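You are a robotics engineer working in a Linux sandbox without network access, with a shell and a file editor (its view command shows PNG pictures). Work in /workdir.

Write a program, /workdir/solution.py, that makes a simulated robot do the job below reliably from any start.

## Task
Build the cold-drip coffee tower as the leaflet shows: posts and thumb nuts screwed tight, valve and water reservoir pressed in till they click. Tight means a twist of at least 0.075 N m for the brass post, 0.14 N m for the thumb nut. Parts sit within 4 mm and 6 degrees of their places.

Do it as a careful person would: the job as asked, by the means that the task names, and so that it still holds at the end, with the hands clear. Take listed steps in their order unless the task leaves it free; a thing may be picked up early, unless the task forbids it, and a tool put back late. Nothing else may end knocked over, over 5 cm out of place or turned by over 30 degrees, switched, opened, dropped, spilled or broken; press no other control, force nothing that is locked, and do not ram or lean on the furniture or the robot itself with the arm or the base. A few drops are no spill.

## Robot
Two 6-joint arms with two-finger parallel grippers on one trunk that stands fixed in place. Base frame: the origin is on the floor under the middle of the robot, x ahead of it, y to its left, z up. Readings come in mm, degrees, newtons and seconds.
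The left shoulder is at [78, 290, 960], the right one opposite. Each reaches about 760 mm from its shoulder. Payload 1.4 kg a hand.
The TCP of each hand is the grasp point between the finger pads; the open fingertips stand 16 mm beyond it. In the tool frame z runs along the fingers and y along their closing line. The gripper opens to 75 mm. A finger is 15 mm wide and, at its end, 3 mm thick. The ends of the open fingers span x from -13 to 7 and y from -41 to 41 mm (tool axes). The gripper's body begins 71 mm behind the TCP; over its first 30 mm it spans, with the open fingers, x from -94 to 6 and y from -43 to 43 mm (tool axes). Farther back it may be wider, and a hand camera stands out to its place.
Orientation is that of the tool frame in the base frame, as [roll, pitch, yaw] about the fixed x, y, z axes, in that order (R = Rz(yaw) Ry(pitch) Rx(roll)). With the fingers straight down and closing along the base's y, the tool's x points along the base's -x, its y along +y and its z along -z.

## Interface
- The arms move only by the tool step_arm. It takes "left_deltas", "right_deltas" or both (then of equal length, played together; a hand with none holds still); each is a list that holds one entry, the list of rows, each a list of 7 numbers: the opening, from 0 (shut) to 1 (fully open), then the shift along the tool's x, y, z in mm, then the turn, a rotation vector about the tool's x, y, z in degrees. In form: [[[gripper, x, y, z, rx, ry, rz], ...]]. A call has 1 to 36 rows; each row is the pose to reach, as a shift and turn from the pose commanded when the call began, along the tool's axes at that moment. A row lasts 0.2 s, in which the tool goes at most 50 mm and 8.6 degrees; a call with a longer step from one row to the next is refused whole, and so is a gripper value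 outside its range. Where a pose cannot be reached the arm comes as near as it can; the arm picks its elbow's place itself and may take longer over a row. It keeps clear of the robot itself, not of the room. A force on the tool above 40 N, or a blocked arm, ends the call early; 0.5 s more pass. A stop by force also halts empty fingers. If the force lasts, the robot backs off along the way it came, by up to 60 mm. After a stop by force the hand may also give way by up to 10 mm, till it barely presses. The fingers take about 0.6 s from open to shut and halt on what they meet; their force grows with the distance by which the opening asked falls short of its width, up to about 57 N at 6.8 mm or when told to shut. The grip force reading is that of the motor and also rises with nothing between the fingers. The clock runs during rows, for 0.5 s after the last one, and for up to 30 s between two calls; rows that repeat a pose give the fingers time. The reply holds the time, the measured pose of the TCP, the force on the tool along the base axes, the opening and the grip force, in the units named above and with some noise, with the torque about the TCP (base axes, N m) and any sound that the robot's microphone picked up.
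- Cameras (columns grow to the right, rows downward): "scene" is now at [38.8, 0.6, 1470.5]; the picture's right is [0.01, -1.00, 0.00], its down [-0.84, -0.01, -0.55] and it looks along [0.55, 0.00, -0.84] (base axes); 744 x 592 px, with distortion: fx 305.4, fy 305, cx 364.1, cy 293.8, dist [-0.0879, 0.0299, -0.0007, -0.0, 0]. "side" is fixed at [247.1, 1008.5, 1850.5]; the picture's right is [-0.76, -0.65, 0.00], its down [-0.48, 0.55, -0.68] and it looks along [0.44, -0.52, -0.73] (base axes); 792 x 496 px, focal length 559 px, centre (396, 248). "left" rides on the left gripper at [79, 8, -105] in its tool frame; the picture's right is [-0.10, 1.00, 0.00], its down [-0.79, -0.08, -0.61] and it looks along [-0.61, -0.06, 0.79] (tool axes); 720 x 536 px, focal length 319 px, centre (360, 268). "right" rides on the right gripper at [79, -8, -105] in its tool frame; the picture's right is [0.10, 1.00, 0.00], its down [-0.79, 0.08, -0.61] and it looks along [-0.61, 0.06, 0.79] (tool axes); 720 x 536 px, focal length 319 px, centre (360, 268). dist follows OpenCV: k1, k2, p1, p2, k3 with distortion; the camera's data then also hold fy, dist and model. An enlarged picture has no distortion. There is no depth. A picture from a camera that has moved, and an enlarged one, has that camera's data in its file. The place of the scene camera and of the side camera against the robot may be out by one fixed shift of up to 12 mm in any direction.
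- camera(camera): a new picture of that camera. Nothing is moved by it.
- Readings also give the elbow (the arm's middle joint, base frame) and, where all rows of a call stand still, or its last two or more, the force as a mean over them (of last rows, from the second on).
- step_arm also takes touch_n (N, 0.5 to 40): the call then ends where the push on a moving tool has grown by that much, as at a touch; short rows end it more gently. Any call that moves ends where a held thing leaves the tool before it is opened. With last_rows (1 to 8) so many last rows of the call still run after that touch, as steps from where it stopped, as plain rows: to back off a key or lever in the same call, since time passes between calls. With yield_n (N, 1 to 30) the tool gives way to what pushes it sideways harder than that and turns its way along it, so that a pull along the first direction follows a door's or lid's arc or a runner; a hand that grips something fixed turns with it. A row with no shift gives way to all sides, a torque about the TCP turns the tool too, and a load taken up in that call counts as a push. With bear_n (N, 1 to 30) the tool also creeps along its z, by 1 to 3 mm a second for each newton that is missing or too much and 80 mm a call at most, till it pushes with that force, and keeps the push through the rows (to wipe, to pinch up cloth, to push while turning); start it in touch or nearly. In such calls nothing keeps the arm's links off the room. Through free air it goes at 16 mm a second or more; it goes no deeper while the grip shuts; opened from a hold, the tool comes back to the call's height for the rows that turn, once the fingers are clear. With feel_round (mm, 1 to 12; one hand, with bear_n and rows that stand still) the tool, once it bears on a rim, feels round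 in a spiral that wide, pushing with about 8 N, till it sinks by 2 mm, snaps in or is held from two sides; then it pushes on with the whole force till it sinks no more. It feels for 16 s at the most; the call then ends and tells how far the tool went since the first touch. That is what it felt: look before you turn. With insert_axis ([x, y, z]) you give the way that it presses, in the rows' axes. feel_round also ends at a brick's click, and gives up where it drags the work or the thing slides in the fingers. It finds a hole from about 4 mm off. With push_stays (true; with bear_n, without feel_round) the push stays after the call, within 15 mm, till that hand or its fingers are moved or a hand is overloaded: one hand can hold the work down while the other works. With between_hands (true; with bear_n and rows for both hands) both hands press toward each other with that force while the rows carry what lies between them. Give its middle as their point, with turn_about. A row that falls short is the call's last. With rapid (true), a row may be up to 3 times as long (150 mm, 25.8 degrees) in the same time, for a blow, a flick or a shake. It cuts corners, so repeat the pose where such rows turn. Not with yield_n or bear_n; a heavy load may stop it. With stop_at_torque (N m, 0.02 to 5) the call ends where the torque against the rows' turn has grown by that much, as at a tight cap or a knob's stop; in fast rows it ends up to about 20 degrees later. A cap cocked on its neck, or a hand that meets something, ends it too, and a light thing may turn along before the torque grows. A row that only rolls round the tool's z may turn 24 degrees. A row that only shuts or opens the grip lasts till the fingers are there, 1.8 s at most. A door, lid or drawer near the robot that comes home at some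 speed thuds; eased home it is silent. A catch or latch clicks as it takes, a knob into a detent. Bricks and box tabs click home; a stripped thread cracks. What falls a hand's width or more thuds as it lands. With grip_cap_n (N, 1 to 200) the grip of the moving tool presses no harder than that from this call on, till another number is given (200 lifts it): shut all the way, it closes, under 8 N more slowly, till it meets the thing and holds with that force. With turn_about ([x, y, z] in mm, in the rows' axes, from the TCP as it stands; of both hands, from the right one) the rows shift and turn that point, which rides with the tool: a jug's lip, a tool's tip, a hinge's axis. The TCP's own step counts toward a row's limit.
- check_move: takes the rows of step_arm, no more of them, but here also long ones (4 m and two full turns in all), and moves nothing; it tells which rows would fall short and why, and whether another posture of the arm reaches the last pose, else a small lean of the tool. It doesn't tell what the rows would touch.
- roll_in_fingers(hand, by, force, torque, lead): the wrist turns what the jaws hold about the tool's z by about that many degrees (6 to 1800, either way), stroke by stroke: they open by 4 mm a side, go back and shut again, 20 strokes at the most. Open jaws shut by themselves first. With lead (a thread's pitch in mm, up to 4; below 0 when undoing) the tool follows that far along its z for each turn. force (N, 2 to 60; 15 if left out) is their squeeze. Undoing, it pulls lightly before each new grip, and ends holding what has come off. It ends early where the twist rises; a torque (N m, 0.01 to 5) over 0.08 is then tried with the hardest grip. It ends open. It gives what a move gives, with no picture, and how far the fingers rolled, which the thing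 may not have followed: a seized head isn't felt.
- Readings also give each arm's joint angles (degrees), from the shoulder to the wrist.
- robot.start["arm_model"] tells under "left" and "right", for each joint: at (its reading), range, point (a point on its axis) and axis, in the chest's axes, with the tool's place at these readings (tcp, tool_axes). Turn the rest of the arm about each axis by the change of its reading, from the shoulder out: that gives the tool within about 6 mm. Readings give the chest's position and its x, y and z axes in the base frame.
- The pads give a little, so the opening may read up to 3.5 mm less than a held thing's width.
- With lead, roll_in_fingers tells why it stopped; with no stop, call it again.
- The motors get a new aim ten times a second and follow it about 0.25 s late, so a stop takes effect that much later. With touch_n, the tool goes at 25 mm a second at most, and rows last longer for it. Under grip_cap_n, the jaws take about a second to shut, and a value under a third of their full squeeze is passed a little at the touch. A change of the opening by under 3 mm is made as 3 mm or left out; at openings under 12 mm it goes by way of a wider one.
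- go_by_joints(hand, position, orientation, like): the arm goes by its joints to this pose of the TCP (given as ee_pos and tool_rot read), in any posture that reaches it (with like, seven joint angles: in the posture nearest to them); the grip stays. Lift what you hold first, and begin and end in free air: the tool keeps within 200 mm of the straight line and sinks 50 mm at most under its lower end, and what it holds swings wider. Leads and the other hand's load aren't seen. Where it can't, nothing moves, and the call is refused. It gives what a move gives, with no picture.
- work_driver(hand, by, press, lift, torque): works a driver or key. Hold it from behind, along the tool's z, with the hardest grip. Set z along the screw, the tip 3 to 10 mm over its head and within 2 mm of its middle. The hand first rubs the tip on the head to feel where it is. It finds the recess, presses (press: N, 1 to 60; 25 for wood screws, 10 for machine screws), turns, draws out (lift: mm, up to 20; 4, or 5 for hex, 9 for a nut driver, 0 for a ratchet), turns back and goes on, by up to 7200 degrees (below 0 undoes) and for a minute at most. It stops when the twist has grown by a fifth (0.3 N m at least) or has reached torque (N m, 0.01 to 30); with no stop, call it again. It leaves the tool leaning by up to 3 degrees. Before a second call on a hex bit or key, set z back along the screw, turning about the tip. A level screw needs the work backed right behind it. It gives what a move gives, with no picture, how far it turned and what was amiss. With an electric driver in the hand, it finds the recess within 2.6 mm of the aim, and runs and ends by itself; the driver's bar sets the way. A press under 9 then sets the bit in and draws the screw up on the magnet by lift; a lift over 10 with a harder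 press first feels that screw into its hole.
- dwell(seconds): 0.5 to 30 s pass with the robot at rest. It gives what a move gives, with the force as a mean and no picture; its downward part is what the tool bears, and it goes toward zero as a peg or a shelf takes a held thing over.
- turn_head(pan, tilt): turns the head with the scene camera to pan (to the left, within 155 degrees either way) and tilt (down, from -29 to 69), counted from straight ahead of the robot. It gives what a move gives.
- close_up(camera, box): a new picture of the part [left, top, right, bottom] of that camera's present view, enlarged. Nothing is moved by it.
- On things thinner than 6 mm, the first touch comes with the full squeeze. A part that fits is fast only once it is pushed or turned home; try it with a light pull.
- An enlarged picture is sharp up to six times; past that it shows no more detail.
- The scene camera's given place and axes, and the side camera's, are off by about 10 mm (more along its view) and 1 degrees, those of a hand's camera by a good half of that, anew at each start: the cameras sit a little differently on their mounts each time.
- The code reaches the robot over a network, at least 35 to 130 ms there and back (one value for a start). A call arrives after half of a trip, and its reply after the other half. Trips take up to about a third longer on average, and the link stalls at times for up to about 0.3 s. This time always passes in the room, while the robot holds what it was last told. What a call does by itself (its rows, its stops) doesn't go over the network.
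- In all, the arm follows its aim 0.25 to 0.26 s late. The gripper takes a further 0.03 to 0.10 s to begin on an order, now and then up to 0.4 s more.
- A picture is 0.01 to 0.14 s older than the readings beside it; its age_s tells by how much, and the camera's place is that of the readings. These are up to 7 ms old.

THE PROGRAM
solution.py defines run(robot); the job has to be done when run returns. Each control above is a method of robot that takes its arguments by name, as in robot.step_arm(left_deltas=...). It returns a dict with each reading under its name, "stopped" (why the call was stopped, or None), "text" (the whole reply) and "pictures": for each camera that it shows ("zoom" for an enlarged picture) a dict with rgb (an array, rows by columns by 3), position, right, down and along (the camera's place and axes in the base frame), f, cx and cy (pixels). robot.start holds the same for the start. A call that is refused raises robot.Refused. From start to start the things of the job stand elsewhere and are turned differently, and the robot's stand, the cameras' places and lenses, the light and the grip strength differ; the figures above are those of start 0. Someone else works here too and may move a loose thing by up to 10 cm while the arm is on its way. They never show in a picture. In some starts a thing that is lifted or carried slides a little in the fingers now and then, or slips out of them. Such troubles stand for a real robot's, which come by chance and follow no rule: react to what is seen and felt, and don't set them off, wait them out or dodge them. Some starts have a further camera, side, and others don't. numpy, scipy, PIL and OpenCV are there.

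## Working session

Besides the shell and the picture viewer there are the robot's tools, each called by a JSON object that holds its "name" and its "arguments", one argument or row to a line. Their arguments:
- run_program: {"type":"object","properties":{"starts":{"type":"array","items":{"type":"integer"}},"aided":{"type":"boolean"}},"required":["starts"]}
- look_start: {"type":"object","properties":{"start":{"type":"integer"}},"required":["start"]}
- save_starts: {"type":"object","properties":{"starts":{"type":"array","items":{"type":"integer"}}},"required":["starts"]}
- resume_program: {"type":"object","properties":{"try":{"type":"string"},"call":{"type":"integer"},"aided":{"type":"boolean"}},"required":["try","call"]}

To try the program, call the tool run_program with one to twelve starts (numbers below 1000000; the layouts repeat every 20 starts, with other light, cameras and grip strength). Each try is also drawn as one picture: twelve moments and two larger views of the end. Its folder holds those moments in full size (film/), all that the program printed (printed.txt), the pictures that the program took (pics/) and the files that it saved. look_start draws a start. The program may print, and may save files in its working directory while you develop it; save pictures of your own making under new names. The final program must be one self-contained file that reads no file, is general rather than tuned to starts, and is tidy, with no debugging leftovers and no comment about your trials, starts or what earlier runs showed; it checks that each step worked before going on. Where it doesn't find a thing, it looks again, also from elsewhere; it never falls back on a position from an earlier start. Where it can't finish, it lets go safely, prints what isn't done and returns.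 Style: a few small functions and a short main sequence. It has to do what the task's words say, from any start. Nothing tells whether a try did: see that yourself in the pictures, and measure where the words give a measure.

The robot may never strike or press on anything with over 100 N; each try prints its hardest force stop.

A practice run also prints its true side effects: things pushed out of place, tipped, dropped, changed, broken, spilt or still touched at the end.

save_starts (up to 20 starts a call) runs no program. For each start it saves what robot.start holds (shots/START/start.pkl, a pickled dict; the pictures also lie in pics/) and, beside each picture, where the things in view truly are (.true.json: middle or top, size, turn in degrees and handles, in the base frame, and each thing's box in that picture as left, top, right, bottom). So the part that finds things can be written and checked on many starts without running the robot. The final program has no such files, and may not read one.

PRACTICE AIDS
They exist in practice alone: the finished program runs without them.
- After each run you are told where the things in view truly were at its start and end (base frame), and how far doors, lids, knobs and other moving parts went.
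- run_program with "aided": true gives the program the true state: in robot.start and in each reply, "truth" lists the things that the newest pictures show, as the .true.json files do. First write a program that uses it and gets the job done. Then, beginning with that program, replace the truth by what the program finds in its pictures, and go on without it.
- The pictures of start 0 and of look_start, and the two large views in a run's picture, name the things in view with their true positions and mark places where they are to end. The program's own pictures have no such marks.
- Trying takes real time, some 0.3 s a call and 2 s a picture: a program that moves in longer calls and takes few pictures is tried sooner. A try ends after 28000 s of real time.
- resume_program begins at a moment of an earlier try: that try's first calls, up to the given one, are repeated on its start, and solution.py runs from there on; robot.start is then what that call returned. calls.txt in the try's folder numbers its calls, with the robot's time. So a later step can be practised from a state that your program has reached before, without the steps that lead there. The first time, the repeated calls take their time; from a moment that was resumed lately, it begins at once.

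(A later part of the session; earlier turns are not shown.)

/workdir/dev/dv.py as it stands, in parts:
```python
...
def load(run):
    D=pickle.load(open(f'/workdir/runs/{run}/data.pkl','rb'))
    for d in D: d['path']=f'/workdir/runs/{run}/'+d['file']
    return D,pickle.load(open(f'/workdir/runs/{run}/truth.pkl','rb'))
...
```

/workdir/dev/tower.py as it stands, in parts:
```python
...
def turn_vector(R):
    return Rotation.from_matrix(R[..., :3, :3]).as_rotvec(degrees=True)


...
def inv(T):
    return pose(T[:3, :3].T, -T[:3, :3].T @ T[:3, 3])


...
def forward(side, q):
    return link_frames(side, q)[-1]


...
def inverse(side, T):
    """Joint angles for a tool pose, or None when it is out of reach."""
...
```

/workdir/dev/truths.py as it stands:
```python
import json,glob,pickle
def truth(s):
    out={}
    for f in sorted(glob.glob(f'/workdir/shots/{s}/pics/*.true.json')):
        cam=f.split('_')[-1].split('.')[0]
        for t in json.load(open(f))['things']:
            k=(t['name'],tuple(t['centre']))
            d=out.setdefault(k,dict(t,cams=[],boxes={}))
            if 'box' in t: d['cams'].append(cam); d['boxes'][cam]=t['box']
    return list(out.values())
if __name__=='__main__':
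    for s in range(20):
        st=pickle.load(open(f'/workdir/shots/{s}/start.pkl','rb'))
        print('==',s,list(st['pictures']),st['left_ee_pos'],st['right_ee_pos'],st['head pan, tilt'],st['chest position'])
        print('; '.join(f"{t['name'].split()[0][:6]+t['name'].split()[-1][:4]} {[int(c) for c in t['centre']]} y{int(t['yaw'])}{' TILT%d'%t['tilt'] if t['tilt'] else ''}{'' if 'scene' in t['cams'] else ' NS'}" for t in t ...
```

```bash
cd /workdir/dev; cat src/40_arm.py src/45_cell.py
```

```text
# ---------------------------------------------------------------- an arm

LINK_WEIGHTS = np.array([0, 12.8, 8.8, 4.4, 3.9, 6.9])
LINK_CENTRES = [(0, 0, 0), (0, 0, 132), (122, 0, 30), (74, 0, 0), (35, 0, 0), (90, 0, -5)]
STIFFNESS = np.array([1.4, 1.4, 1.4, 0.17, 0.17, 0.17])  # N m for each degree that a motor trails its command
FLEX = np.array([0.04, 0.04, 0.04, 0.23, 0.23, 0.23])  # degrees that a link bends beyond its motor, per N m
PLAY, DRAG = 0.12, np.array([0.5, 0.5, 0.5, 0.02, 0.02, 0.02])  # a link's play, and the torque that makes it trail
FRICTION, LOAD_FRICTION = np.array([0.25, 0.25, 0.2, 0.3, 0.3, 0.3]), np.array([0, 0.05, 0.05, 0.2, 0.2, 0])
ERROR_SPREAD = np.array([[12, 6, 4, 0.4, 0.6, 0.4], [0.1, 0.6, 0.5, 4, 3, 3], [0, 0.015, 0.01, 0.05, 0.08, 0]])


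def moments(side, q, points, forces):
    """Torque (N m) of each force, at its point, about each joint."""
    frames = link_frames(side, q)
    levers = np.asarray(points)[:, None] - np.array(frames)[:6, :3, 3]
    return (np.cross(levers, np.asarray(forces)[:, None]) * joint_axes(side, frames)).sum(2) / 1000


def own_weight(side, q):
    centres = [apply(F, centre) for F, centre in zip(link_frames(side, q), LINK_CENTRES)]
    return np.tril(moments(side, q, centres, np.outer(LINK_WEIGHTS, -UP))).sum(0)


def friction(torques):
    """Degrees by which each joint trails its command while it moves."""
    return FRICTION + LOAD_FRICTION * np.abs(torques)


def eased(path, steps):
    """Resamples a path, whose legs take these many rows at full speed, with a soft start and stop."""
    run = np.r_[0, np.cumsum(steps + 1e-6)]
    count = int(run[-1]) + 3
    speed = np.minimum(1, (np.minimum(np.arange(count), np.arange(count)[::-1]) + 0.5) / 2)
    return np.array([np.interp(np.cumsum(speed) / speed.sum() * run[-1], run, joint) for joint in np.transpose(path)]).T


class Arm:
    """An arm's shape, its true posture, and commands that make up for its soft and sticky joints."""

    def __init__(self, robot, name, side):
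        self.robot, self.name, self.side = robot, name, side
        self.frame = Body("frame", T=np.eye(4))
        self.links = [Body("link", solids, parent=self.frame) for solids in LINKS]
        self.hand = Body("hand", PALM, parent=self.frame)
        self.fingers = [Body("finger", solids, parent=self.hand) for solids in FINGERS]
        self.errors, self.samples = np.zeros((3, 6)), []
        self.way, self.bias = np.zeros(6), np.zeros(6)
        self.opening, self.held, self.load = 75.0, None, np.zeros(3)
        self.command = self.read_joints(robot.start)
        self.camera = Body(name, T=inv(forward(side, self.command)) @ given_pose(robot.start["pictures"][name]), parent=self.hand)
        self.absorb(robot.start)

    @property
    def bodies(self):
        return self.links + [self.hand] + self.fingers

    @property
    def root(self):
        return shift(self.errors[0, :3]) @ about(arm_root(self.side), turn(self.errors[0, 3:]))

    def read_joints(self, reply):
        """The joint angles, with their rounding refined by the tool's position."""
        q = np.delete(reply[self.name + "_joint angles"], 2)
        J = np.radians(jacobian(self.side, q)[:3])
        return q + J.T @ np.linalg.solve(J @ J.T + 20 * np.eye(3), reply[self.name + "_ee_pos"] - forward(self.side, q)[:3, 3])

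    def load_torques(self, q):
        """The load is the force on the held part: its weight, and what it is pressed with."""
        point = (0, 0, 0) if self.held is None else apply(inv(self.hand.world), self.held.middle)
        return moments(self.side, q, [apply(forward(self.side, q), point)], [self.load])[0]

    def deflection(self, torques, way):
        """How far the links lie beyond the motors' readings."""
        torques = torques - DRAG * way
        return self.errors[1] + (FLEX + self.errors[2]) * torques + PLAY * np.tanh(torques / 0.05)

    def absorb(self, reply):
        self.reading, self.gap = self.read_joints(reply), reply[self.name + "_finger_gap"]
        weight = own_weight(self.side, self.reading + self.errors[1])
        give = self.reading - self.command + self.way * friction(weight)
        self.torques = weight + STIFFNESS * (give - np.clip(give, -0.3, 0.3))
        self.posture = self.reading + self.deflection(self.torques, self.way)
        self.show(self.posture, self.gap)

    def show(self, q, gap):
        """Puts the arm's bodies into a posture."""
        frames = link_frames(self.side, q)
        for body, T in zip(self.bodies, frames[:5] + [frames[6], shift(0, gap / 2, 0), shift(0, -gap / 2, 0)]):
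            body.T = T

    def posture_for(self, T, margin=1.0):
        q = inverse(self.side, inv(self.frame.T) @ T)
        return q if q is not None and joint_margin(q - self.errors[1]) >= margin else None

    def learn(self):
        """Refits the arm's errors to all poses in which the hand was seen, the present one included."""
        def misfit(scaled):
            self.errors = scaled.reshape(3, 6) * ERROR_SPREAD
            root = self.root
            E = np.array([inv(seen) @ root @ forward(self.side, q + self.deflection(torques, way))
                          for q, torques, way, seen in self.samples])
            return np.r_[E[:, :3, 3].ravel() / 0.7, turn_vector(E).ravel() / 0.15, scaled]

        self.samples.append((self.reading, self.torques, self.way.copy(), self.hand.world))
        start = (self.errors / np.maximum(ERROR_SPREAD, 1e-9)).ravel()
        misfit(least_squares(misfit, start, loss="soft_l1", f_scale=1.5, xtol=1e-3, ftol=1e-3).x)
        self.frame.T, self.posture = self.root, self.reading + self.deflection(self.torques, self.way)
        self.show(self.posture, self.gap)

    def send(self, postures, **options):
        """One row for each posture. A joint's command leads by its friction, in the way it moves."""
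        rows, origin, turning_point = [], inv(forward(self.side, self.command)), self.posture
        for q in postures:
            self.way = np.where(np.abs(q - turning_point) * JOINT_LEVERS > 1.2, np.sign(q - turning_point), self.way)
            turning_point = np.where((q - turning_point) * self.way > 0, q, turning_point)
            load = self.load_torques(q)
            torques = own_weight(self.side, q) + load
            lead = self.way * friction(torques) - load / STIFFNESS + self.bias
            self.command = q - self.deflection(torques, self.way) + lead
            step = origin @ forward(self.side, self.command)
            rows.append([*step[:3, 3], *turn_vector(step)])
        return self.step(rows, **options)

    def step(self, rows, **options):
        rows = [[float(x) for x in (self.opening / 75, *row)] for row in rows]
        reply = self.robot.step_arm(**{self.name + "_deltas": [rows]}, **{'rapid': True, **options})
        self.absorb(reply)
        if reply["stopped"]:
            self.command, self.bias = self.reading, np.zeros(6)
            raise Trouble(f"the {self.name} arm was stopped: {reply['stopped']}")
        return reply

    def follow(self, path, pace):
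        """Moves through the postures at up to pace mm, and a fifth as many degrees, a row."""
        path = np.array([self.posture, *path])
        poses = np.array([forward(self.side, q) for q in path])
        turns = length(turn_vector(poses[:-1, :3, :3].transpose(0, 2, 1) @ poses[1:, :3, :3]))
        steps = np.max([length(np.diff(poses[:, :3, 3], axis=0)), 5 * turns, 5 * np.abs(np.diff(path, axis=0)).max(1)], 0) / pace
        if len(path) > 2 and (steps.sum() > 32 or turns.sum() > 170):
            self.follow(path[1:len(path) // 2 + 1], pace)
            return self.follow(path[len(path) // 2 + 1:], pace)
        return self.send([*eased(path, steps), path[-1]])

    def glide(self, T, pace, tolerance=None):
        """Moves the tool straight to a pose."""
        start = self.hand.world
        count = int(max(length(T[:3, 3] - start[:3, 3]) / 8, length(turn_vector(inv(start) @ T)) / 4)) + 1
        path = [self.posture_for(blend(start, T, (k + 1) / count), -1) for k in range(count)]
        if any(q is None for q in path):
            raise Trouble(f"the {self.name} arm cannot reach that far")
        self.follow(path, pace)
        if tolerance:
            self.settle(path[-1], tolerance)

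    def settle(self, goal, tolerance):
        """Learns from what the last move missed, and moves on toward the goal till it is near enough."""
        for _ in range(4):
            self.bias = np.clip(self.bias + 0.4 * (goal - self.posture), -4, 4)
            miss = inv(self.hand.T) @ forward(self.side, goal)
            if max(length(miss[:3, 3]), length(turn_vector(miss))) < tolerance:
                return
            self.send([(self.posture + goal) / 2, goal, goal])

    def grip(self, force):
        self.opening = 0.0
        self.step([np.zeros(6)], grip_cap_n=force)

    def spread(self, opening):
        self.opening = min(opening, 75.0)
        self.step([np.zeros(6)])


# ---------------------------------------------------------------- the work cell

PARKED = np.array([-60.0, -20, 70, 60, 90, 0])
CALIBRATION_POSES = [(340, 0, 65, 0), (340, -30, 50, 35), (290, -10, 80, -25), (350, 35, 60, 25), (400, 40, 40, -30),
                     (470, 0, 40, 0)]  # distance from the shoulder, heading, dip and roll


class Cell:
    """The robot and all that is known to be round it."""

    def __init__(self, robot):
        self.robot = robot
        self.arms = [Arm(robot, "left", 1), Arm(robot, "right", -1)]
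        self.head = Body("scene", T=given_pose(robot.start["pictures"]["scene"]))
        self.furniture, self.parts = [Body("trunk", TRUNK, np.eye(4))], []

    def other(self, arm):
        return self.arms[arm is self.arms[0]]

    @property
    def movables(self):
        return self.parts + self.arms[0].bodies + self.arms[1].bodies

    def view(self, camera, point=None, radius=0):
        """A new picture; if a point is given, an enlarged one of what lies within the radius of it."""
        if point is None:
            return View(self.robot.camera(camera=camera.name)["pictures"][camera.name], camera)
        lens = self.robot.start["pictures"][camera.name]
        size, P = np.array(lens["rgb"].shape[1::-1]), apply(inv(camera.world), point)
        depth, (k1, k2) = max(P[2], 1), lens.get("dist", (0, 0))[:2]
        r2 = P[:2] @ P[:2] / depth ** 2
        half = size * np.clip(lens["f"] * radius * length(P) / depth ** 2 / size[1], 1 / 12, 1 / 2.2)
        centre = np.clip([lens["cx"], lens["cy"]] + lens["f"] * P[:2] / depth * (1 + k1 * r2 + k2 * r2 ** 2), half, size - half)
        box = [int(x) for x in np.r_[centre - half, centre + half]]
        return View(self.robot.close_up(camera=camera.name, box=box)["pictures"]["zoom"], camera)

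    def refit(self, views, freedoms, doubt=1.5, reach=6.0):
        """Fits the cameras, which may be off by doubt mm, and the bodies that are given a freedom, to the views."""
        unknowns = [Unknown(body, spread, apply(body.T @ inv(body.world), body.middle)) for body, spread in freedoms.items()]
        cameras = [view.camera for view in views]
        for arm in self.arms:
            if arm.camera in cameras:
                arm.frame.T = arm.root
                unknowns.append(Unknown(arm.frame, [doubt] * 3 + [doubt / 5] * 3, arm.hand.world[:3, 3]))
        if self.head in cameras:
            unknowns.append(Unknown(self.head, [0.1] * 3 + [0.02] * 3))
        return fit(itertools.product(views, self.parts), unknowns, self.movables, reach)

    def clearance(self, arm, postures, gap, ignore=(), caution=3):
        """For each posture, the least distance of the arm and its load from anything else."""
        load = [arm.held] if arm.held and arm.held not in ignore else []
        probes, own = [], []
        for q in postures:
            arm.show(q, gap)
            tip = np.vstack([arm.hand.skin(caution)] + [body.skin() for body in arm.fingers + load])
            own.append(min((link.distance(tip[::5, :3], 100) - tip[::5, 3]).min() for link in arm.links[:2]))
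            probes.append(np.vstack([tip] + [link.skin(caution + 3) for link in arm.links[1:]]))
        arm.show(arm.posture, arm.gap)
        rows = np.vstack(probes)
        others = [b for b in self.furniture + self.movables if b not in arm.bodies + load and b not in ignore]
        distance = np.min([body.distance(rows[:, :3], 120) for body in others], 0) - rows[:, 3]
        return np.minimum(distance.reshape(len(probes), -1).min(1), own)

    def is_free(self, arm, path, room):
        """Whether a path keeps room mm clear, or near its ends about as much as they have themselves."""
        clear = self.clearance(arm, path, max(arm.gap, arm.opening))
        run = np.r_[0, np.cumsum(np.abs(np.diff(path, axis=0)) @ JOINT_LEVERS)]
        wanted = np.minimum(clear[0] + 0.05 * run, clear[-1] + 0.05 * (run[-1] - run)) - 3
        return (clear >= np.minimum(wanted, room)).all()

    def route(self, arm, goal, room):
        """A free path of postures: the straight one, or else the shortest of some random detours."""
        drawn_back = np.r_[(arm.posture[0] + goal[0]) / 2, -5, 85, 40, 90, 0]
        detours = [[]]
        for count in [1] * 60 + [2] * 140:
            middles = [arm.posture + share * (goal - arm.posture) for share in np.sort(DICE.random(count))]
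            detours.append([q + DICE.random() * (drawn_back - q) * [0, 1, 1, 1, 1, 1] + DICE.normal(0, 9 * count, 6) for q in middles])
        ways = [np.array([arm.posture, *vias, goal]) for vias in detours if all(joint_margin(q) > 7 for q in vias)]
        for way in sorted(ways, key=lambda way: length(np.diff(way, axis=0) * JOINT_LEVERS).sum()):
            if self.is_free(arm, densely(way, 120), room) and self.is_free(arm, densely(way, 20), room):
                return densely(way, 40)[1:]
        raise Trouble(f"no free way for the {arm.name} arm")

    def travel(self, arm, goal, room=20.0):
        arm.bias *= 0.5
        arm.follow(self.route(arm, goal, room), 45 if arm.held else 75)

    def calibrate(self, arm):
        """Learns the arm's errors from pictures of the parts, taken in several postures."""
        ahead, doubt = unit((np.mean([part.middle for part in self.parts], 0) - arm_root(arm.side)) * [1, 1, 0]), 15.0
        for distance, heading, dip, roll in CALIBRATION_POSES:
            T = tool_pose(arm_root(arm.side) + distance * ahead, bearing(ahead) + heading * arm.side, dip, roll * arm.side)
            postures = (arm.posture_for(shift(0, 0, z) @ T, 8) for z in range(-50, 200, 25))
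            q = next((q for q in postures if q is not None and self.clearance(arm, [q], 75)[0] > 25 + 2 * doubt), None)
            if q is not None:
                self.travel(arm, q, 20 + 2 * doubt)
                if agreement(self.refit([self.view(arm.camera)], {}, doubt, 3 * doubt)) > 0.45:
                    arm.learn()
                    doubt = max(doubt / 3, 2.5)
                arm.frame.T = arm.root
        if len(arm.samples) < 3:
            raise Trouble(f"the {arm.name} hand's camera does not recognise the parts")

    def fit_mount(self, arm):
        """Finds where the camera sits on its hand, from the outline of the fingers at two openings."""
        sightings = []
        for opening in (20, 75):
            arm.spread(opening)
            outlines = [Body("outline", [Wire(FINGER_OUTLINE * [1, side, 1])], shift(0, side * arm.gap / 2, 0), arm.hand) for side in (1, -1)]
            sightings += itertools.product([self.view(arm.camera)], outlines)
        fit(sightings, [Unknown(arm.camera, [8, 8, 8, 0.5, 0.5, 0.5])], [], 25)
```

```bash
cd /workdir/dev; cat src/50_grips.py src/70_steps.py; cat lab.py; cat exp1.py; cat mv.sh build.sh
```

```text
# ---------------------------------------------------------------- choosing grips

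Grip = collections.namedtuple("Grip", "tool width cost")  # the tool's pose in the part's frame
Reach = collections.namedtuple("Reach", "arm grip tool away")  # a grip put on a part; open fingers come from away

# Where a round part may be pinched: height, diameter, and how far from the TCP toward the fingertips.
PINCHES = {
    "post": [(70, 15.8, 2), (45, 15.8, 2), (125, 11, 2), (170, 11, 2)],
    "flask": [(26, 64, 2)],
    "chamber": [(45, 52, 2)],
    "filter": [(33, 11, 9), (2, 43, 6)],
    "spreader": [(14.5, 54, 8), (3.5, 42.6, 9)],
    "nut": [(14.5, 21.8, 7)],
    "valve": [(38, 32, 6), (43, 32, 9), (27, 32, 9), (12, 13, 9)],
    "reservoir": [(55, 58, 2), (75, 58, 6), (41, 58, 6), (7, 15.4, 9)],
    "cover": [(25, 16, 9), (13, 60, 9), (8, 60, 8)],
}


def pinch(point, heading, dip, roll, depth):
    return tool_pose(point, heading, dip, roll) @ shift(0, 0, -depth)


@functools.cache
def grips(name):
    if name in PINCHES:
        return [Grip(pinch((0, 0, height), 0, dip, roll, depth), width, 6 * rank + abs(dip - 45) / 8 + roll / 60)
                for rank, (height, width, depth) in enumerate(PINCHES[name])
                for dip in (-90, -60, -45, -30, -15, 0, 10, 20, 30, 38, 45, 52, 60, 75, 90) for roll in (0, 180)]
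    by_faces = [Grip(pinch((x, y, 6), heading, 0, roll, 0), 12, abs(heading - 90) / 15 + abs(x) / 6)
                for x, y in ((0, -32 if name == "wide shelf" else -23), (45, -10), (-45, -10))
                for heading in (50, 70, 90, 110, 130) for roll in (90, -90)]
    by_edges = [Grip(pinch((x, 0, 2.8 + 9.5 * np.cos(np.radians(dip - 45))), heading, dip, 0, 9), 30, x / 20 + abs(dip - 70) / 15)
                for x in (58, 74) for heading in (0, 180) for dip in (45, 60, 75, 90)]
    return by_faces + by_edges


@functools.cache
def symmetries(name):
    return [pose(rot("z", angle)) for angle in range(0, 360, 10 if name in PINCHES else 180)]


def open_gap(grip):
    return min(grip.width + 14, 75)


@contextlib.contextmanager
def supposing(thing, **values):
    """Gives attributes other values for a while."""
    before = {key: getattr(thing, key) for key in values}
    vars(thing).update(values)
    try:
        yield
    finally:
        vars(thing).update(before)


def strain(arm, postures):
    """A cost that grows as postures near the joint limits or bend the wrist aside."""
    if any(q is None for q in postures):
        return np.inf
    margin = min(joint_margin(q - arm.errors[1]) for q in postures)
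    return 30 / margin + abs(postures[0][4] - 90) / 20 + abs(postures[0][5]) / 60


def find_reach(cell, arm, part, place, grip, lift, caution):
    """The easiest free way to have this grip on the part at a place, and lift mm above it: its cost and the Reach."""
    tools = [place @ S @ grip.tool for S in symmetries(part.name)]
    postures = [[arm.posture_for(shift(0, 0, z) @ T, 2.5) for z in (0, lift)] for T in tools]
    costs = [strain(arm, pair) for pair in postures]
    with supposing(part, T=place, parent=None), supposing(arm, held=None):
        for k in np.argsort(costs)[:np.isfinite(costs).sum()]:
            free = functools.partial(cell.clearance, arm, caution=caution, ignore=cell.other(arm).bodies)
            if free(postures[k][:1], open_gap(grip))[0] < 1.2:
                continue
            with supposing(part, T=shift(0, 0, lift) @ place):
                if free(postures[k][1:], grip.width + 3)[0] < 0.8:
                    continue
            for away in 50 * unit([UP - 2 * tools[k][:3, 2], -tools[k][:3, 2], UP]):
                way = [arm.posture_for(shift(away * share) @ tools[k], 2.5) for share in (0.15, 0.35, 0.65, 1)]
                if strain(arm, way) < np.inf and (free(way, open_gap(grip)) > [1.2, 1.2, 2, 4]).all():
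                    return costs[k], Reach(arm, grip, tools[k], away)
    return np.inf, None


# ---------------------------------------------------------------- handling the parts

STANDING, HELD = [3, 3, 0.3, 0.3, 0.3, 3], [2, 1, 2, 2, 3, 2]
WEIGHTS = {"post": 2.0}


def watch(cell, arm, point):
    """Brings the other hand to where its camera sees the point from another side."""
    helper, seen_along = cell.other(arm), bearing(point - arm.camera.world[:3, 3])
    choices = []
    for heading, dip, distance in itertools.product(range(-110, 111, 10), (30, 42, 55, 70), (220, 280, 350, 430)):
        T = tool_pose(point, heading, dip) @ shift(-CAMERA_IN_TOOL - distance * unit([-0.3, 0, 1]))
        q = helper.posture_for(T, 6)
        if q is not None:
            choices.append((distance / 100 + 5 * abs(np.cos(np.radians(heading - seen_along))) + strain(helper, [q]) / 4, T, q))
    near = point + arc(0, 0, 12)[::6] @ np.eye(3)[:2]
    for _, T, q in sorted(choices, key=lambda choice: choice[0]):
        hidden = any(body.hides(near, apply(T, CAMERA_IN_TOOL), 2).any() for body in arm.bodies)
        if not hidden and cell.clearance(helper, [q], helper.gap)[0] > 40:
            return cell.travel(helper, q)


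def pick(cell, part, reach, lift):
    arm, local = reach.arm, inv(part.world) @ reach.tool
    arm.opening = min(reach.grip.width + 30, 75)
    cell.travel(arm, arm.posture_for(shift(reach.away) @ reach.tool))
    cell.refit([cell.view(arm.camera)], {part: [1, 1, 0.3, 0.3, 0.3, 1]})
    arm.opening = open_gap(reach.grip)
    arm.glide(part.world @ local, 15, 1.5)
    arm.grip(40)
    arm.held = part
    part.attach(arm.hand)
    arm.load = -UP * WEIGHTS.get(part.name, 0.3)
    arm.glide(shift(0, 0, lift) @ arm.hand.world, 10)


def find_sweep(cell, part):
    """The arm and grip with which a standing part can be turned farthest in one stroke, and the headings it passes."""
    best, headings = (0, None, None, None), np.arange(150, -151, -6)
    for arm, grip in itertools.product(cell.arms, grips(part.name)):
        postures = [arm.posture_for(pose(rot("z", h), part.world[:3, 3]) @ grip.tool, 4) for h in headings]
        free = np.array([q is not None for q in postures])
        if 6 * free.sum() - grip.cost > max(best[0], 30):
            ignore = [part] + cell.other(arm).bodies
            free[free] = cell.clearance(arm, [q for q in postures if q is not None], open_gap(grip), ignore, 9) > 2.5
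            run = max((list(run) for ok, run in itertools.groupby(range(len(free)), free.__getitem__) if ok), key=len, default=[])
            score = 6 * min(len(run), 26) - grip.cost
            if score > best[0] and cell.clearance(arm, [postures[run[0]], postures[run[len(run) // 2]]], open_gap(grip), ignore[1:]).min() > 2.5:
                best = score, arm, grip, headings[run[max(len(run) - 26, 0) // 2:][:26]]
    return best[1:]


"""dev harness: logging, overlays, state pickles"""
from dv import *
import tower,time,os,traceback
LOG=[];N=[0]
class Spy:
    def __init__(s,robot): s.r=robot;s.start=robot.start;s.Refused=robot.Refused;s.truth=robot.start.get('truth');s.t=robot.start.get('time_s',0)
    def __getattr__(s,k):
        def f(**a):
            r=getattr(s.r,k)(**a);N[0]+=1;s.last=r
            if r.get('truth'): s.truth=r['truth']
            if 'time_s' in r: s.t=r['time_s']
            if r.get('stopped'): print(f'[{N[0]}] STOPPED',r['stopped'])
            for key in r:
                if 'sound' in key or 'hear' in key: print(f'[{N[0]}]',key,r[key])
            return r
        return f
def state(cell):
    B=cell.parts+cell.furniture+[b for a in cell.arms for b in (a.hand,)]
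    ix=lambda b:None if b is None else B.index(b)
    return dict(n=N[0],head=cell.head.T,parts=[(b.name,b.T,ix(b.parent)) for b in cell.parts],furn=[(b.name,b.world) for b in cell.furniture],
      extra={k:v for k,v in vars(cell).items() if isinstance(v,(int,float,str,np.ndarray))},
      arms=[dict({k:v for k,v in vars(a).items() if isinstance(v,(float,int,np.ndarray)) or k=='samples'},cam=a.camera.T,fr=a.frame.T,held=ix(a.held)) for a in cell.arms])
def save(cell,tag):
    pickle.dump(dict(state(cell),start={k:v for k,v in cell.robot.start.items() if k!='pictures'},lens={c:dict(p,rgb=p['rgb'].shape) for c,p in cell.robot.start['pictures'].items()}),open(f'{tag}.pkl','wb'))
    print(f'== {tag}: call {N[0]} t={cell.robot.t} wall={time.time()-T0:.0f}')
class Fake:
    Refused=Exception;t=0
def restore(robot,path):
    S=pickle.load(open(path,'rb'));robot=robot or Fake()
    robot.start=dict(S['start'],pictures={c:dict(p,rgb=np.zeros(p['rgb'],np.uint8)) for c,p in S['lens'].items()})
    cell=Cell(robot);cell.head.T=S['head'];N[0]=S['n'];vars(cell).update(S['extra'])
    cell.parts=[Body(n,SHAPES[n],T) for n,T,_ in S['parts']];cell.furniture=[Body(n,FURNITURE.get(n,TRUNK),T) for n,T in S['furn']]
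    B=cell.parts+cell.furniture+[a.hand for a in cell.arms]
    for b,(_,_,p) in zip(cell.parts,S['parts']): b.parent=None if p is None else B[p]
    for a,d in zip(cell.arms,S['arms']):
        d=dict(d);a.camera.T=d.pop('cam');a.frame.T=d.pop('fr');h=d.pop('held');vars(a).update(d);a.held=None if h is None else B[h];a.show(a.posture,a.gap)
    return cell
T0=time.time()
_step=Arm.step
def step(a,rows,**o):
    r=_step(a,rows,**o);n=a.name
    LOG.append(dict(n=N[0],t=r['time_s'],arm=n,rows=len(rows),cmd=a.command,read=a.reading,j=np.delete(r[n+'_joint angles'],2),pos=r[n+'_ee_pos'],way=a.way.copy(),bias=a.bias.copy(),gap=a.gap,hand=a.hand.world,F=r.get(n+'_mean force',r[n+'_wrist_force']),M=r[n+'_ft_torque'],grip=r[n+'_finger_force']))
    l=LOG[-1]
    with open('moves.txt','a') as f: print(l['n'],l['t'],n[0],len(rows),'p',l['hand'][:3,3].round(1),'lag',None if l['cmd'] is None else l['cmd']-l['read'],''.join('-0+'[int(w)+1] for w in a.way),'bias',a.bias,'gap',a.gap,l['grip'],'F',l['F'],l['M'],file=f)
    return r
Arm.step=step
_refit=Cell.refit
def refit(cell,views,freedoms,*a,**k):
    before={b:b.T.copy() for b in freedoms};hands=[x.hand.world for x in cell.arms];S=state(cell)
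    m=_refit(cell,views,freedoms,*a,**k)
    with open('moves.txt','a') as f:
        print(N[0],'LOOK %.2f'%agreement(m),[v.camera.name for v in views],*[f'{x.name} {x.hand.world[:3,3]-h[:3,3]} {length(turn_vector(x.hand.world@inv(h))):.2f}' for x,h in zip(cell.arms,hands) if x.camera in [v.camera for v in views]],
          *[f'| {b.name} {m[b].points},{m[b].share:.2f} {b.T[:3,3]-T[:3,3]} {turn_vector(b.T@inv(T))}' for b,T in before.items() if b in m],file=f)
    for i,v in enumerate(views):
        cv2.imwrite(f'v{N[0]:04d}{v.camera.name[0]}{i}.jpg',overlay(v,cell.parts,cell.movables,1),[1,88])
    return m
Cell.refit=refit
def true_cell(robot,run):
    cell=Cell(robot)
    for a in cell.arms: a.follow(densely([a.posture,PARKED],40),75)
    D,cell.parts,cam,V=world(run);cell.head.T=cam.T
    m=[t for t in truth(int(run.split('start')[1])) if 'menu' in t['name']][0]
    T=pose(rot('z',m['yaw']+98),(*m['centre'][:2],TABLE))@shift(-84,-217,0)
    cell.furniture+=[Body(n,s,T) for n,s in FURNITURE.items()]
    return cell
def tell(cell,*names):
    print('   truth',[(NAME[t['name']],t['centre'],t['yaw'],t['tilt']) for t in cell.robot.truth or [] if NAME.get(t['name']) in names])
def guarded(f):
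    def run(robot):
        try: f(Spy(robot))
        except Exception: print(traceback.format_exc()[-900:])
        pickle.dump(LOG,open('log.pkl','wb'))
    return run
def raw(a,Q,**k):
    o=inv(forward(a.side,a.command));rows=[]
    for q in Q:
        a.command=q;s=o@forward(a.side,q);rows.append([*s[:3,3],*turn_vector(s)])
    return a.step(rows,**k)
def direct(cell,part,goal,lift,arms=None):
    best=(np.inf,)
    for a in arms or cell.arms:
        for g in sorted(grips(part.name),key=lambda g:g.cost):
            if g.cost+4>best[0]: break
            c2,r2=find_reach(cell,a,part,goal,g,lift,8)
            if r2 is None: continue
            c1,r1=find_reach(cell,a,part,part.world,g,35,8)
            if c1+c2+g.cost<best[0]: best=(c1+c2+g.cost,r1,r2)
    return best
def desc(r): return f'{r.arm.name} w{r.grip.width} at{r.grip.tool[:3,3].round()} head {bearing(r.tool[:3,2]):.0f} dip {angle_between(r.tool[:3,2],UP)-90:.0f}'
def look3(cell,a,point,free):
    return cell.refit([cell.view(a.camera),cell.view(cell.other(a).camera,point,80),cell.view(cell.head,point,100)],free)
def upright(part,goal):
    return pose(swing(part.world[:3,2],UP)@part.world[:3,:3],goal[:3,3])
def where(part,goal): return f'off {part.world[:3,3]-goal[:3,3]} tilt {angle_between(part.world[:3,2],UP):.1f}'
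from lab import *
@guarded
def run(robot):
    cell=restore(robot,'/workdir/runs/011_start13/cal.pkl');rng=np.random.default_rng(1)
    cell.travel(cell.arms[1],PARKED);a=cell.arms[0];S=[];Q=[]
    M=np.array([p.middle for p in cell.parts]);W=np.array([3 if p.name in('base','block','wide shelf','narrow shelf') else 1 for p in cell.parts])
    for q3 in list(np.linspace(32,125,30)):
        while 1:
            q=np.array([rng.uniform(5,70),rng.uniform(-10,100),q3,rng.uniform(-70,80),rng.uniform(10,170),rng.uniform(-110,110)])
            T=a.root@forward(1,q);C=apply(inv(T@a.camera.T),M);v=(C[:,2]>50)&(abs(C[:,0])<C[:,2])&(C[:,1]<-.1*C[:,2])&(C[:,1]>-.75*C[:,2])&(length(C)<450)
            if W[v].sum()>=13 and cell.clearance(a,[q],75)[0]>35: break
        cell.travel(a,q,30);T=a.hand.world
        m=agreement(cell.refit([cell.view(a.camera)],{},15,20))
        S.append(dict(q=a.reading,cmd=a.command,tq=a.torques,way=a.way.copy(),T=a.hand.world,m=m,model=T));a.frame.T=a.root
    pickle.dump(S,open('S.pkl','wb'))
#!/bin/bash
# mv.sh [from] [to] [run]: compact moves log of the newest run
R=${3:-$(ls -d /workdir/runs/* | tail -1)}
awk -v a=${1:-0} -v b=${2:-99999} '$1>=a && $1<=b' $R/moves.txt | sed -E 's/ bias \[[^]]*\]//; s/  +/ /g; s/\[ /[/g; s/ \]/]/g; s/, / /g; s/([ [-])0\.([0-9])/\1.\2/g'
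#!/bin/bash
cat /workdir/dev/src/*.py > /workdir/dev/tower.py
```

```bash
cd /workdir/dev; cat dv.py; cat t5.py; cat t15.py
```

```text
"""offline helpers"""
import pickle,sys,cv2,numpy as np
sys.path.insert(0,'/workdir/dev')
from tower import *
np.set_printoptions(precision=2,suppress=True,linewidth=170)
NAME={'drip tower base':'base','wide-holed shelf':'wide shelf','narrow-holed shelf':'narrow shelf','coffee flask':'flask','amber brewing chamber':'chamber','steel filter':'filter','drip spreader':'spreader','reservoir cover':'cover','brass post':'post','thumb nut':'nut','drip valve':'valve','water reservoir':'reservoir','parts block':'block'}
def load(run):
    D=pickle.load(open(f'/workdir/runs/{run}/data.pkl','rb'))
    for d in D: d['path']=f'/workdir/runs/{run}/'+d['file']
    return D,pickle.load(open(f'/workdir/runs/{run}/truth.pkl','rb'))
def pic(d): return dict(d['pic'],rgb=cv2.imread(d['path'])[...,::-1])
def true_body(t):
    n=NAME[t['name']]
    R=rot('z',t['yaw'])@rot('y',t['tilt'])
    return Body(n,SHAPES[n],pose(R,t['centre'])@shift(0,0,-t['size'][2]/2))
def overlay(view,bodies,others,k=2,crop=None,size=None):
    im=cv2.resize(view.rgb[...,::-1],None,fx=k,fy=k,interpolation=cv2.INTER_CUBIC)
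    px=[]
    for b in bodies:
        o=Outline(view,b,others)
        if len(o)<3: continue
        o.match_each(1.2);t=o.errors(.9)[2]
        if crop is b: px=o.pixels
        for p,w in zip(o.pixels,t):
            c=tuple(int(x) for x in np.round(((p+.5)*k-.5)*8))
            cv2.circle(im,c,8,(0,255,0) if w>.4 else (255,0,255),-1,cv2.LINE_AA,3)
    if len(px):
        lo,hi=px.min(0),px.max(0);c=(lo+hi)/2*k;r=(hi-lo).max()*k/2+12*k
        im=cv2.getRectSubPix(im,(int(2*r),int(2*r)),tuple(c))
    if size: im=cv2.resize(im,(size,int(size*im.shape[0]/im.shape[1])),interpolation=cv2.INTER_AREA)
    return im
def mosaic(ims,cols,out):
    h=max(i.shape[0] for i in ims);w=max(i.shape[1] for i in ims)
    W=np.zeros((h*((len(ims)+cols-1)//cols),w*cols,3),np.uint8)
    for k,i in enumerate(ims): W[k//cols*h:k//cols*h+i.shape[0],k%cols*w:k%cols*w+i.shape[1]]=i
    cv2.imwrite('/workdir/pics/'+out,W)
SIDE={'left':1,'right':-1}
def readT(r,h): return pose(Rotation.from_euler('xyz',r[h+'_tool_rot'],degrees=True).as_matrix(),r[h+'_ee_pos'])
BLOCKS={'006_start13':([569,-290,757],-89),'006_start1':([496,-222,757],-96),'006_start10':([539,-398,757],-92)}
def world(run):
    D,tr=load(run)
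    B=[true_body(t) for t in tr if t['name'] in NAME and t['name']!='parts block']
    B.append(true_body(dict(name='parts block',centre=BLOCKS[run][0],yaw=BLOCKS[run][1],tilt=0,size=[0,0,34])))
    cam=Body('cam',T=given_pose(D[1]['pic']))
    V=[View(pic(d),cam) for d in D if d['tag'] in NAME]
    fit(itertools.product(V,B),[Unknown(cam,[10,10,10,1,1,1])],B,25)
    for b in B:
        if abs(b.T[2,2])<.5:
            best=None;T0=b.T.copy();m=b.middle
            for a in range(0,360,15):
                b.T=about(m,rot('z',a))@T0
                s=np.mean([o.votes(5)[0].max() for o in (Outline(v,b,[]) for v in V) if len(o)>30])
                if best is None or s>best[0]: best=(s,b.T.copy(),a)
            b.T=best[1]
    U=[Unknown(cam,[10,10,10,1,1,1])]+[Unknown(b,[.5,.5,.3,.1,.1,.5] if b.T[2,2]>.5 else [1,1,.3,.1,.1,20],b.middle) for b in B]
    fit(itertools.product(V,B),U,B,4)
    return D,B,cam,V
from truths import truth
def undist(p):
    K=np.array([[p['f'],0,p['cx']-.5],[0,p['fy'],p['cy']-.5],[0,0,1]]);K2=K.copy();K2[1,1]=p['f']
    return dict(p,rgb=cv2.undistort(p['rgb'],K,np.array(p['dist']),None,K2))
from dv import *
from scipy.optimize import least_squares
exec(open('t4.py').read().split('for run in')[0])
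data=[]
for run in BLOCKS:
  D,_=load(run);out,Bs,camT=pickle.load(open(f'cal_{run}.pkl','rb'))
  for h,s in SIDE.items():
    O=[o for o in out if o['h']==h];Q=np.array([inverse(s,o['T0']) for o in O]);G=np.array([grav(s,q) for q in Q]);M=O[0]['mount']
    lag=np.array([inverse(s,D[o['i']]['cmd'][h]) for o in O])-Q
    data.append((s,O,Q,G,M,lag))
SIG=dict(off=[3]*6,mount=[5,5,5,.6,.6,.6],grav=[.3]*6,play=[.2]*6,base=[5,5,5,2,2,2],wrot=[3,3,3],gain=[.03]*6,l1=[3,3,3,2,2,2],l2=[3,3,3,2,2,2],l3=[3,3,3,2,2,2],l4=[3,3,3,2,2,2],l5=[3,3,3,2,2,2],sin=[1]*12)
def go(names,d,show=False):
    s,O,Q,G,M,lag=d
    ix=np.cumsum([0]+[len(SIG[n]) for n in names])
    def unpack(x): return {n:(x[ix[names.index(n)]:ix[names.index(n)+1]]*SIG[n] if n in names else np.zeros(len(SIG[n]))) for n in SIG}
    P6=lambda v:pose(turn(v[3:]),v[:3])
    def res(x,raw=False):
        p=unpack(x);r=[];Mi=inv(M@P6(p['mount']))
        for o,q,g,l in zip(O,Q,G,lag):
            F=link_frames(s,q+p['off']+p['grav']*(g-G.mean(0))+p['play']*np.sign(l)+p['gain']*(q-Q.mean(0))+p['sin'][:6]*np.sin(np.radians(2*q))+p['sin'][6:]*np.cos(np.radians(2*q)));T=F[-1]
            for k in range(5,0,-1):
                if f'l{k}' in names: T=F[k-1]@P6(p[f'l{k}'])@inv(F[k-1])@T
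            T=shift(arm_root(s))@P6(p['base'])@shift(-arm_root(s))@T;T=about(T[:3,3],turn(p['wrot']))@T
            E=inv(T)@o['C']@Mi
            r.append(np.r_[E[:3,3],np.degrees(cv2.Rodrigues(E[:3,:3])[0].ravel())*4])
        if raw: return np.array(r)/[1,1,1,4,4,4]
        return np.r_[np.ravel(r)/.5,x]
    x=least_squares(res,np.zeros(ix[-1]),method='lm',xtol=1e-3,ftol=1e-3).x;e=res(x,True)
    if show: print(unpack(x))
    return '%.2f/%.2f'%(e[:,:3].std(),e[:,3:].std())
if __name__=='__main__':
  for extra in ([],['grav'],['base'],['wrot'],['gain'],['sin'],['l1'],['l2'],['l3'],['l4'],['l5']):
    print(extra,[go(['off','mount','play']+extra,d) for d in data])
from t5 import *
def go2(d,model,n):
    s,O,Q,G,M,lag=d;P6=lambda v:pose(turn(v[3:]),v[:3])
    def res(x,raw=False):
        r=[];Mi=inv(M@P6(x[6:12]*[8,8,8,.6,.6,.6]));R=shift(arm_root(s))@P6(x[12:18]*[15,15,15,1,1,1])@shift(-arm_root(s))
        for o,q,g,l in zip(O,Q,G,lag):
            E=inv(R@forward(s,q+3*x[:6]+model(g,np.sign(l),x[18:])))@o['C']@Mi;r.append(np.r_[E[:3,3],np.degrees(cv2.Rodrigues(E[:3,:3])[0].ravel())*4])
        return np.array(r)/[1,1,1,4,4,4] if raw else np.r_[np.ravel(r)/.5,x]
    x=least_squares(res,np.zeros(18+n),method='lm',xtol=1e-3,ftol=1e-3).x
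    G=np.array([grav(s,q+3*x[:6]) for q in Q]);x=least_squares(res,x,method='lm',xtol=1e-3,ftol=1e-3).x;e=res(x,True)
    return '%.2f/%.3f'%(e[:,:3].std(),e[:,3:].std())+(str(x[18:].round(2)) if n else '')
k=0
for run in BLOCKS:
    D,_=load(run)
    for h in SIDE:
        data[k][2][:]=[np.delete(D[o['i']]['read'][h+'_joint angles'],2) for o in data[k][1]];k+=1
print([go2(d,lambda g,w,x:np.array([0,.05,.03,.22,.42,0])*g-np.array([.14,.04,0,0,.05,.05])*w,0) for d in data])
F=np.array([.04,.04,.04,.2,.2,.2])
for drag in (.01,.03,.06):
  for t0 in (.01,.04):
    print(drag,t0,[go2(d,lambda g,w,x:F*g+.14*np.tanh((g-w*np.array([.5,.5,.5,drag,drag,drag]))/t0),0) for d in data])
dr=np.array([.5,.5,.5,.03,.03,.03])
for d in data: print(go2(d,lambda g,w,x:np.repeat(x[:2],3)*(g-w*dr)+x[[2,2,2,3,3,4]]*np.tanh((g-w*dr)/.03),5))
```

View /workdir/start0/pics/000_scene.png

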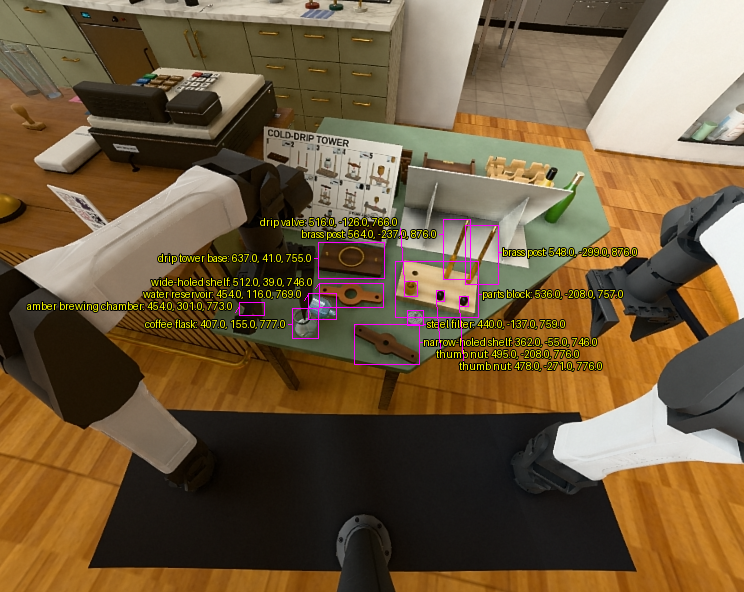

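```bash
cd /workdir/dev; export OMP_NUM_THREADS=1 OPENBLAS_NUM_THREADS=1; cat > t16.py <<'E'
from dv import *
S=pickle.load(open('../runs/015_start13/S.pkl','rb'))
np.set_printoptions(precision=1)
for s in S:
    R=forward(1,s['q']);qt=inverse(1,s['T'])
    print(s['q'].round(),'%.2f'%s['m'],'dp',s['T'][:3,3]-R[:3,3],'dr',turn_vector(s['T']@inv(R)),'dq',None if qt is None else qt-s['q'],'lag',s['cmd']-s['q'])
E
python t16.py
```

```text
[  42.   55.   32.   65.   84. -101.] 0.70 dp [ -1.4  16.2 -19.5] dr [ 3.2  4.9 -2.4] dq [ -1.9   6.6 -11.1  10.7  -2.6  -3.6] lag [-0.1  1.2 -0.8  0.3 -0.3 -0.5]
[ 41.  53.  35.  51.  75. -95.] 0.73 dp [  0.4  12.9 -23.2] dr [ 3.4  4.2 -2.8] dq [ -1.7   6.7 -10.9  10.7  -2.8  -3.6] lag [-0.1 -1.1  0.5 -0.8 -0.4  0.6]
[ 59.  57.  38.  72. 121.  96.] 0.71 dp [  9.3  25.1 -13.6] dr [ 5.   5.1 -2.1] dq [-3.1  3.5 -5.   5.7 -2.5 -5.5] lag [ 0.1  0.3  0.  -0.   0.4  0.6]
[ 56.  49.  42.  50. 101. -83.] 0.75 dp [ 11.4  12.8 -21.9] dr [ 5.2  3.6 -3.1] dq [-2.4  5.2 -7.8  8.1 -3.3 -4.5] lag [-0.2 -0.9  0.  -0.4 -0.3 -0.3]
[ 49.  51.  44.  64. 117.  55.] 0.75 dp [  5.2  20.1 -12. ] dr [ 4.1  5.5 -2.7] dq [-2.5  5.1 -8.   7.4 -2.9 -5.1] lag [-0.3  0.7  0.4  0.5  0.4  0.4]
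[ 64.  54.  47.  67. 134.  73.] 0.73 dp [ 12.4  23.9 -11.7] dr [ 5.8  5.  -1.8] dq [-3.1  2.2 -2.5  3.5 -2.5 -6.2] lag [ 0.   0.5  0.9 -0.8  0.6  0.5]
[ 67.  49.  51.  56. 136.  98.] 0.72 dp [ 14.9  22.4 -21.2] dr [ 6.7  4.1 -2.3] dq [-3.2  1.6 -0.7  2.4 -3.  -6.4] lag [ 0.1 -1.2  0.6 -0.7  0.4  0.3]
[ 65.  45.  54.  48. 122. -85.] 0.76 dp [ 15.7  12.6 -20.7] dr [ 6.4  3.7 -2.8] dq [-2.7  2.7 -2.8  4.7 -3.1 -5.2] lag [-0.1 -1.   0.1 -0.4 -0.2 -0.4]
[28. 52. 57. 46. 68. 64.] 0.76 dp [-0.5 14.5 -9.5] dr [ 1.2  4.5 -2.7] dq [-1.8  5.5 -9.   9.6 -2.6 -4.1] lag [-0.1  0.6  0.5 -0.2 -0.5  0.7]
[25. 50. 60. 37. 54. 59.] 0.75 dp [  2.1  12.5 -10.4] dr [ 0.9  4.1 -2.4] dq [-1.7  5.8 -9.3 10.1 -2.7 -4. ] lag [-0.1 -1.1  0.4 -1.  -0.5 -0. ]
[ 70.  52.  63.  36. 145.  40.] 0.75 dp [ 18.8  22.5 -18.2] dr [ 7.3  4.  -2. ] dq [-3.2  1.4 -0.   1.2 -3.3 -7.1] lag [ 0.1 -0.8  0.6 -0.5  0.6 -0.4]
[ 67.  53.  67.  42. 154.  91.] 0.72 dp [ 15.7  20.8 -16.7] dr [ 6.9  4.7 -1.8] dq [-3.1  0.6  0.9 -1.3 -2.9 -9. ] lag [-0.2  0.5  0.3 -0.   0.7  0.1]
[ 58.  39.  71.  39. 117.  73.] 0.74 dp [  8.6  20.8 -19.5] dr [ 5.6  4.1 -3. ] dq [-2.8  2.6 -2.6  4.6 -3.3 -5.4] lag [-0.2 -1.  -0.2  0.8 -0.5 -0.5]
[ 66.  46.  74.  55. 150.  82.] 0.71 dp [ 15.3  24.5 -11.1] dr [ 6.4  5.1 -0.9] dq [-3.6  0.7  0.4 -0.2 -2.3 -8.3] lag [ 0.2  0.9 -0.1  0.2  0.7  0.2]
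[ 65.  43.  76.  28. 128.  34.] 0.75 dp [ 14.   21.8 -17.5] dr [ 6.6  3.9 -2.8] dq [-3.   2.1 -1.8  3.8 -3.5 -5.8] lag [-0.3 -1.1  0.4 -0.6 -0.7 -0.3]
[ 67.  42.  81.  27. 152. 101.] 0.69 dp [ 17.6  19.8 -22. ] dr [ 7.1  4.3 -2. ] dq [-3.4  1.   0.6 -0.7 -3.5 -8.5] lag [ 0.2 -0.6 -0.6  0.5  0.7  0.5]
[ 49.  34.  84.  48. 129.  75.] 0.73 dp [  4.9  20.2 -11.9] dr [ 4.   6.1 -2.1] dq [-3.   2.6 -2.7  3.7 -2.9 -5.8] lag [-0.1 -0.7 -0.7  1.  -0.5 -0.2]
[ 47.  30.  86.  14. 101.  65.] 0.76 dp [  7.9  15.8 -23.5] dr [ 4.9  3.7 -3.2] dq [-2.6  3.4 -3.8  5.9 -3.7 -4.6] lag [-0.1 -0.8  0.2 -0.4 -0.3 -0.2]
[ 58.  33.  89.  11. 132.  50.] 0.72 dp [ 15.1  19.5 -21.2] dr [ 6.4  3.9 -2.7] dq [-3.3  2.3 -2.   3.5 -4.  -5.7] lag [ 0.3  0.8  0.2 -0.6  0.7 -0.3]
[ 46.  37.  93.  12. 109.  39.] 0.76 dp [  7.1  18.8 -16.9] dr [ 4.5  4.6 -3.1] dq [-2.8  3.2 -4.1  5.9 -3.5 -5. ] lag [-0.1  0.8  0.1  0.7 -0.2 -0.3]
[ 54.  31.  96.  21. 119.  72.] 0.73 dp [  9.5  22.2 -18.7] dr [ 5.1  4.6 -2.8] dq [-3.5  2.5 -2.2  3.9 -3.6 -5.8] lag [ 0.2 -0.7  0.2  0.4  0.3  0.6]
[ 52.  26.  99.   9. 125.  46.] 0.74 dp [  9.9  16.8 -21.2] dr [ 5.6  4.4 -3.1] dq [-3.   2.7 -2.5  4.  -4.1 -5.4] lag [-0.2 -0.7  0.2 -0.4  0.6 -0.4]
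[ 63.  35. 102.  24. 155.  48.] 0.73 dp [ 16.5  21.3 -11. ] dr [ 6.3  5.1 -1.4] dq [ -3.9   0.9   0.5  -2.4  -3.1 -10.1] lag [ 0.2  0.8 -0.  -0.8  0.7 -0.2]
[ 57.  28. 106. -18. 105.  46.] 0.75 dp [ 13.4  14.9 -26.6] dr [ 6.4  2.3 -3. ] dq [-3.1  2.6 -2.8  5.7 -4.5 -4.6] lag [-0.3 -0.6 -0.1 -0.4 -0.6  0.5]
[ 60.  47. 109. -47. 108.  30.] 0.67 dp [ 19.5  15.9 -27. ] dr [ 6.7  1.6 -2.6] dq [-3.6  2.2 -2.9  6.  -4.9 -4.5] lag [ 0.3  0.8  0.2 -0.2  0.5 -0.5]
[ 53.  24. 112.  -6. 123.  38.] 0.73 dp [ 11.2  16.7 -21.3] dr [ 5.9  4.  -3.2] dq [-3.3  2.7 -2.3  3.9 -4.4 -5.5] lag [-0.2 -0.8 -0.2  1.1  0.6  0.3]
[ 28.  33. 116. -35.  76.  32.] 0.74 dp [  8.7  10.9 -21.3] dr [ 3.5  3.6 -2.7] dq [-2.2  3.3 -5.1  7.7 -3.7 -3.8] lag [-0.2  0.8 -0.3 -0.4 -0.6 -0.4]
[ 46.  33. 118. -28. 117.  44.] 0.79 dp [ 11.8  17.1 -23. ] dr [ 5.5  4.2 -2.9] dq [-3.5  2.7 -3.3  5.4 -4.6 -5. ] lag [ 0.2  0.6 -0.   0.4  0.5  0.5]
[ 42.  21. 121. -22.  92.  64.] 0.76 dp [  9.   13.6 -24.4] dr [ 4.7  3.3 -3. ] dq [-3.   3.2 -3.5  5.9 -4.3 -4.5] lag [-0.3 -0.7  0.4  0.3 -0.6  0.3]
[ 30.  32. 125. -42.  63.  -2.] 0.73 dp [  9.3  10.  -18.7] dr [ 3.2  3.  -2.6] dq [-2.3  2.9 -4.9  8.1 -3.8 -3.9] lag [-0.2  0.7  0.4 -0.8 -0.5 -0.3]
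```

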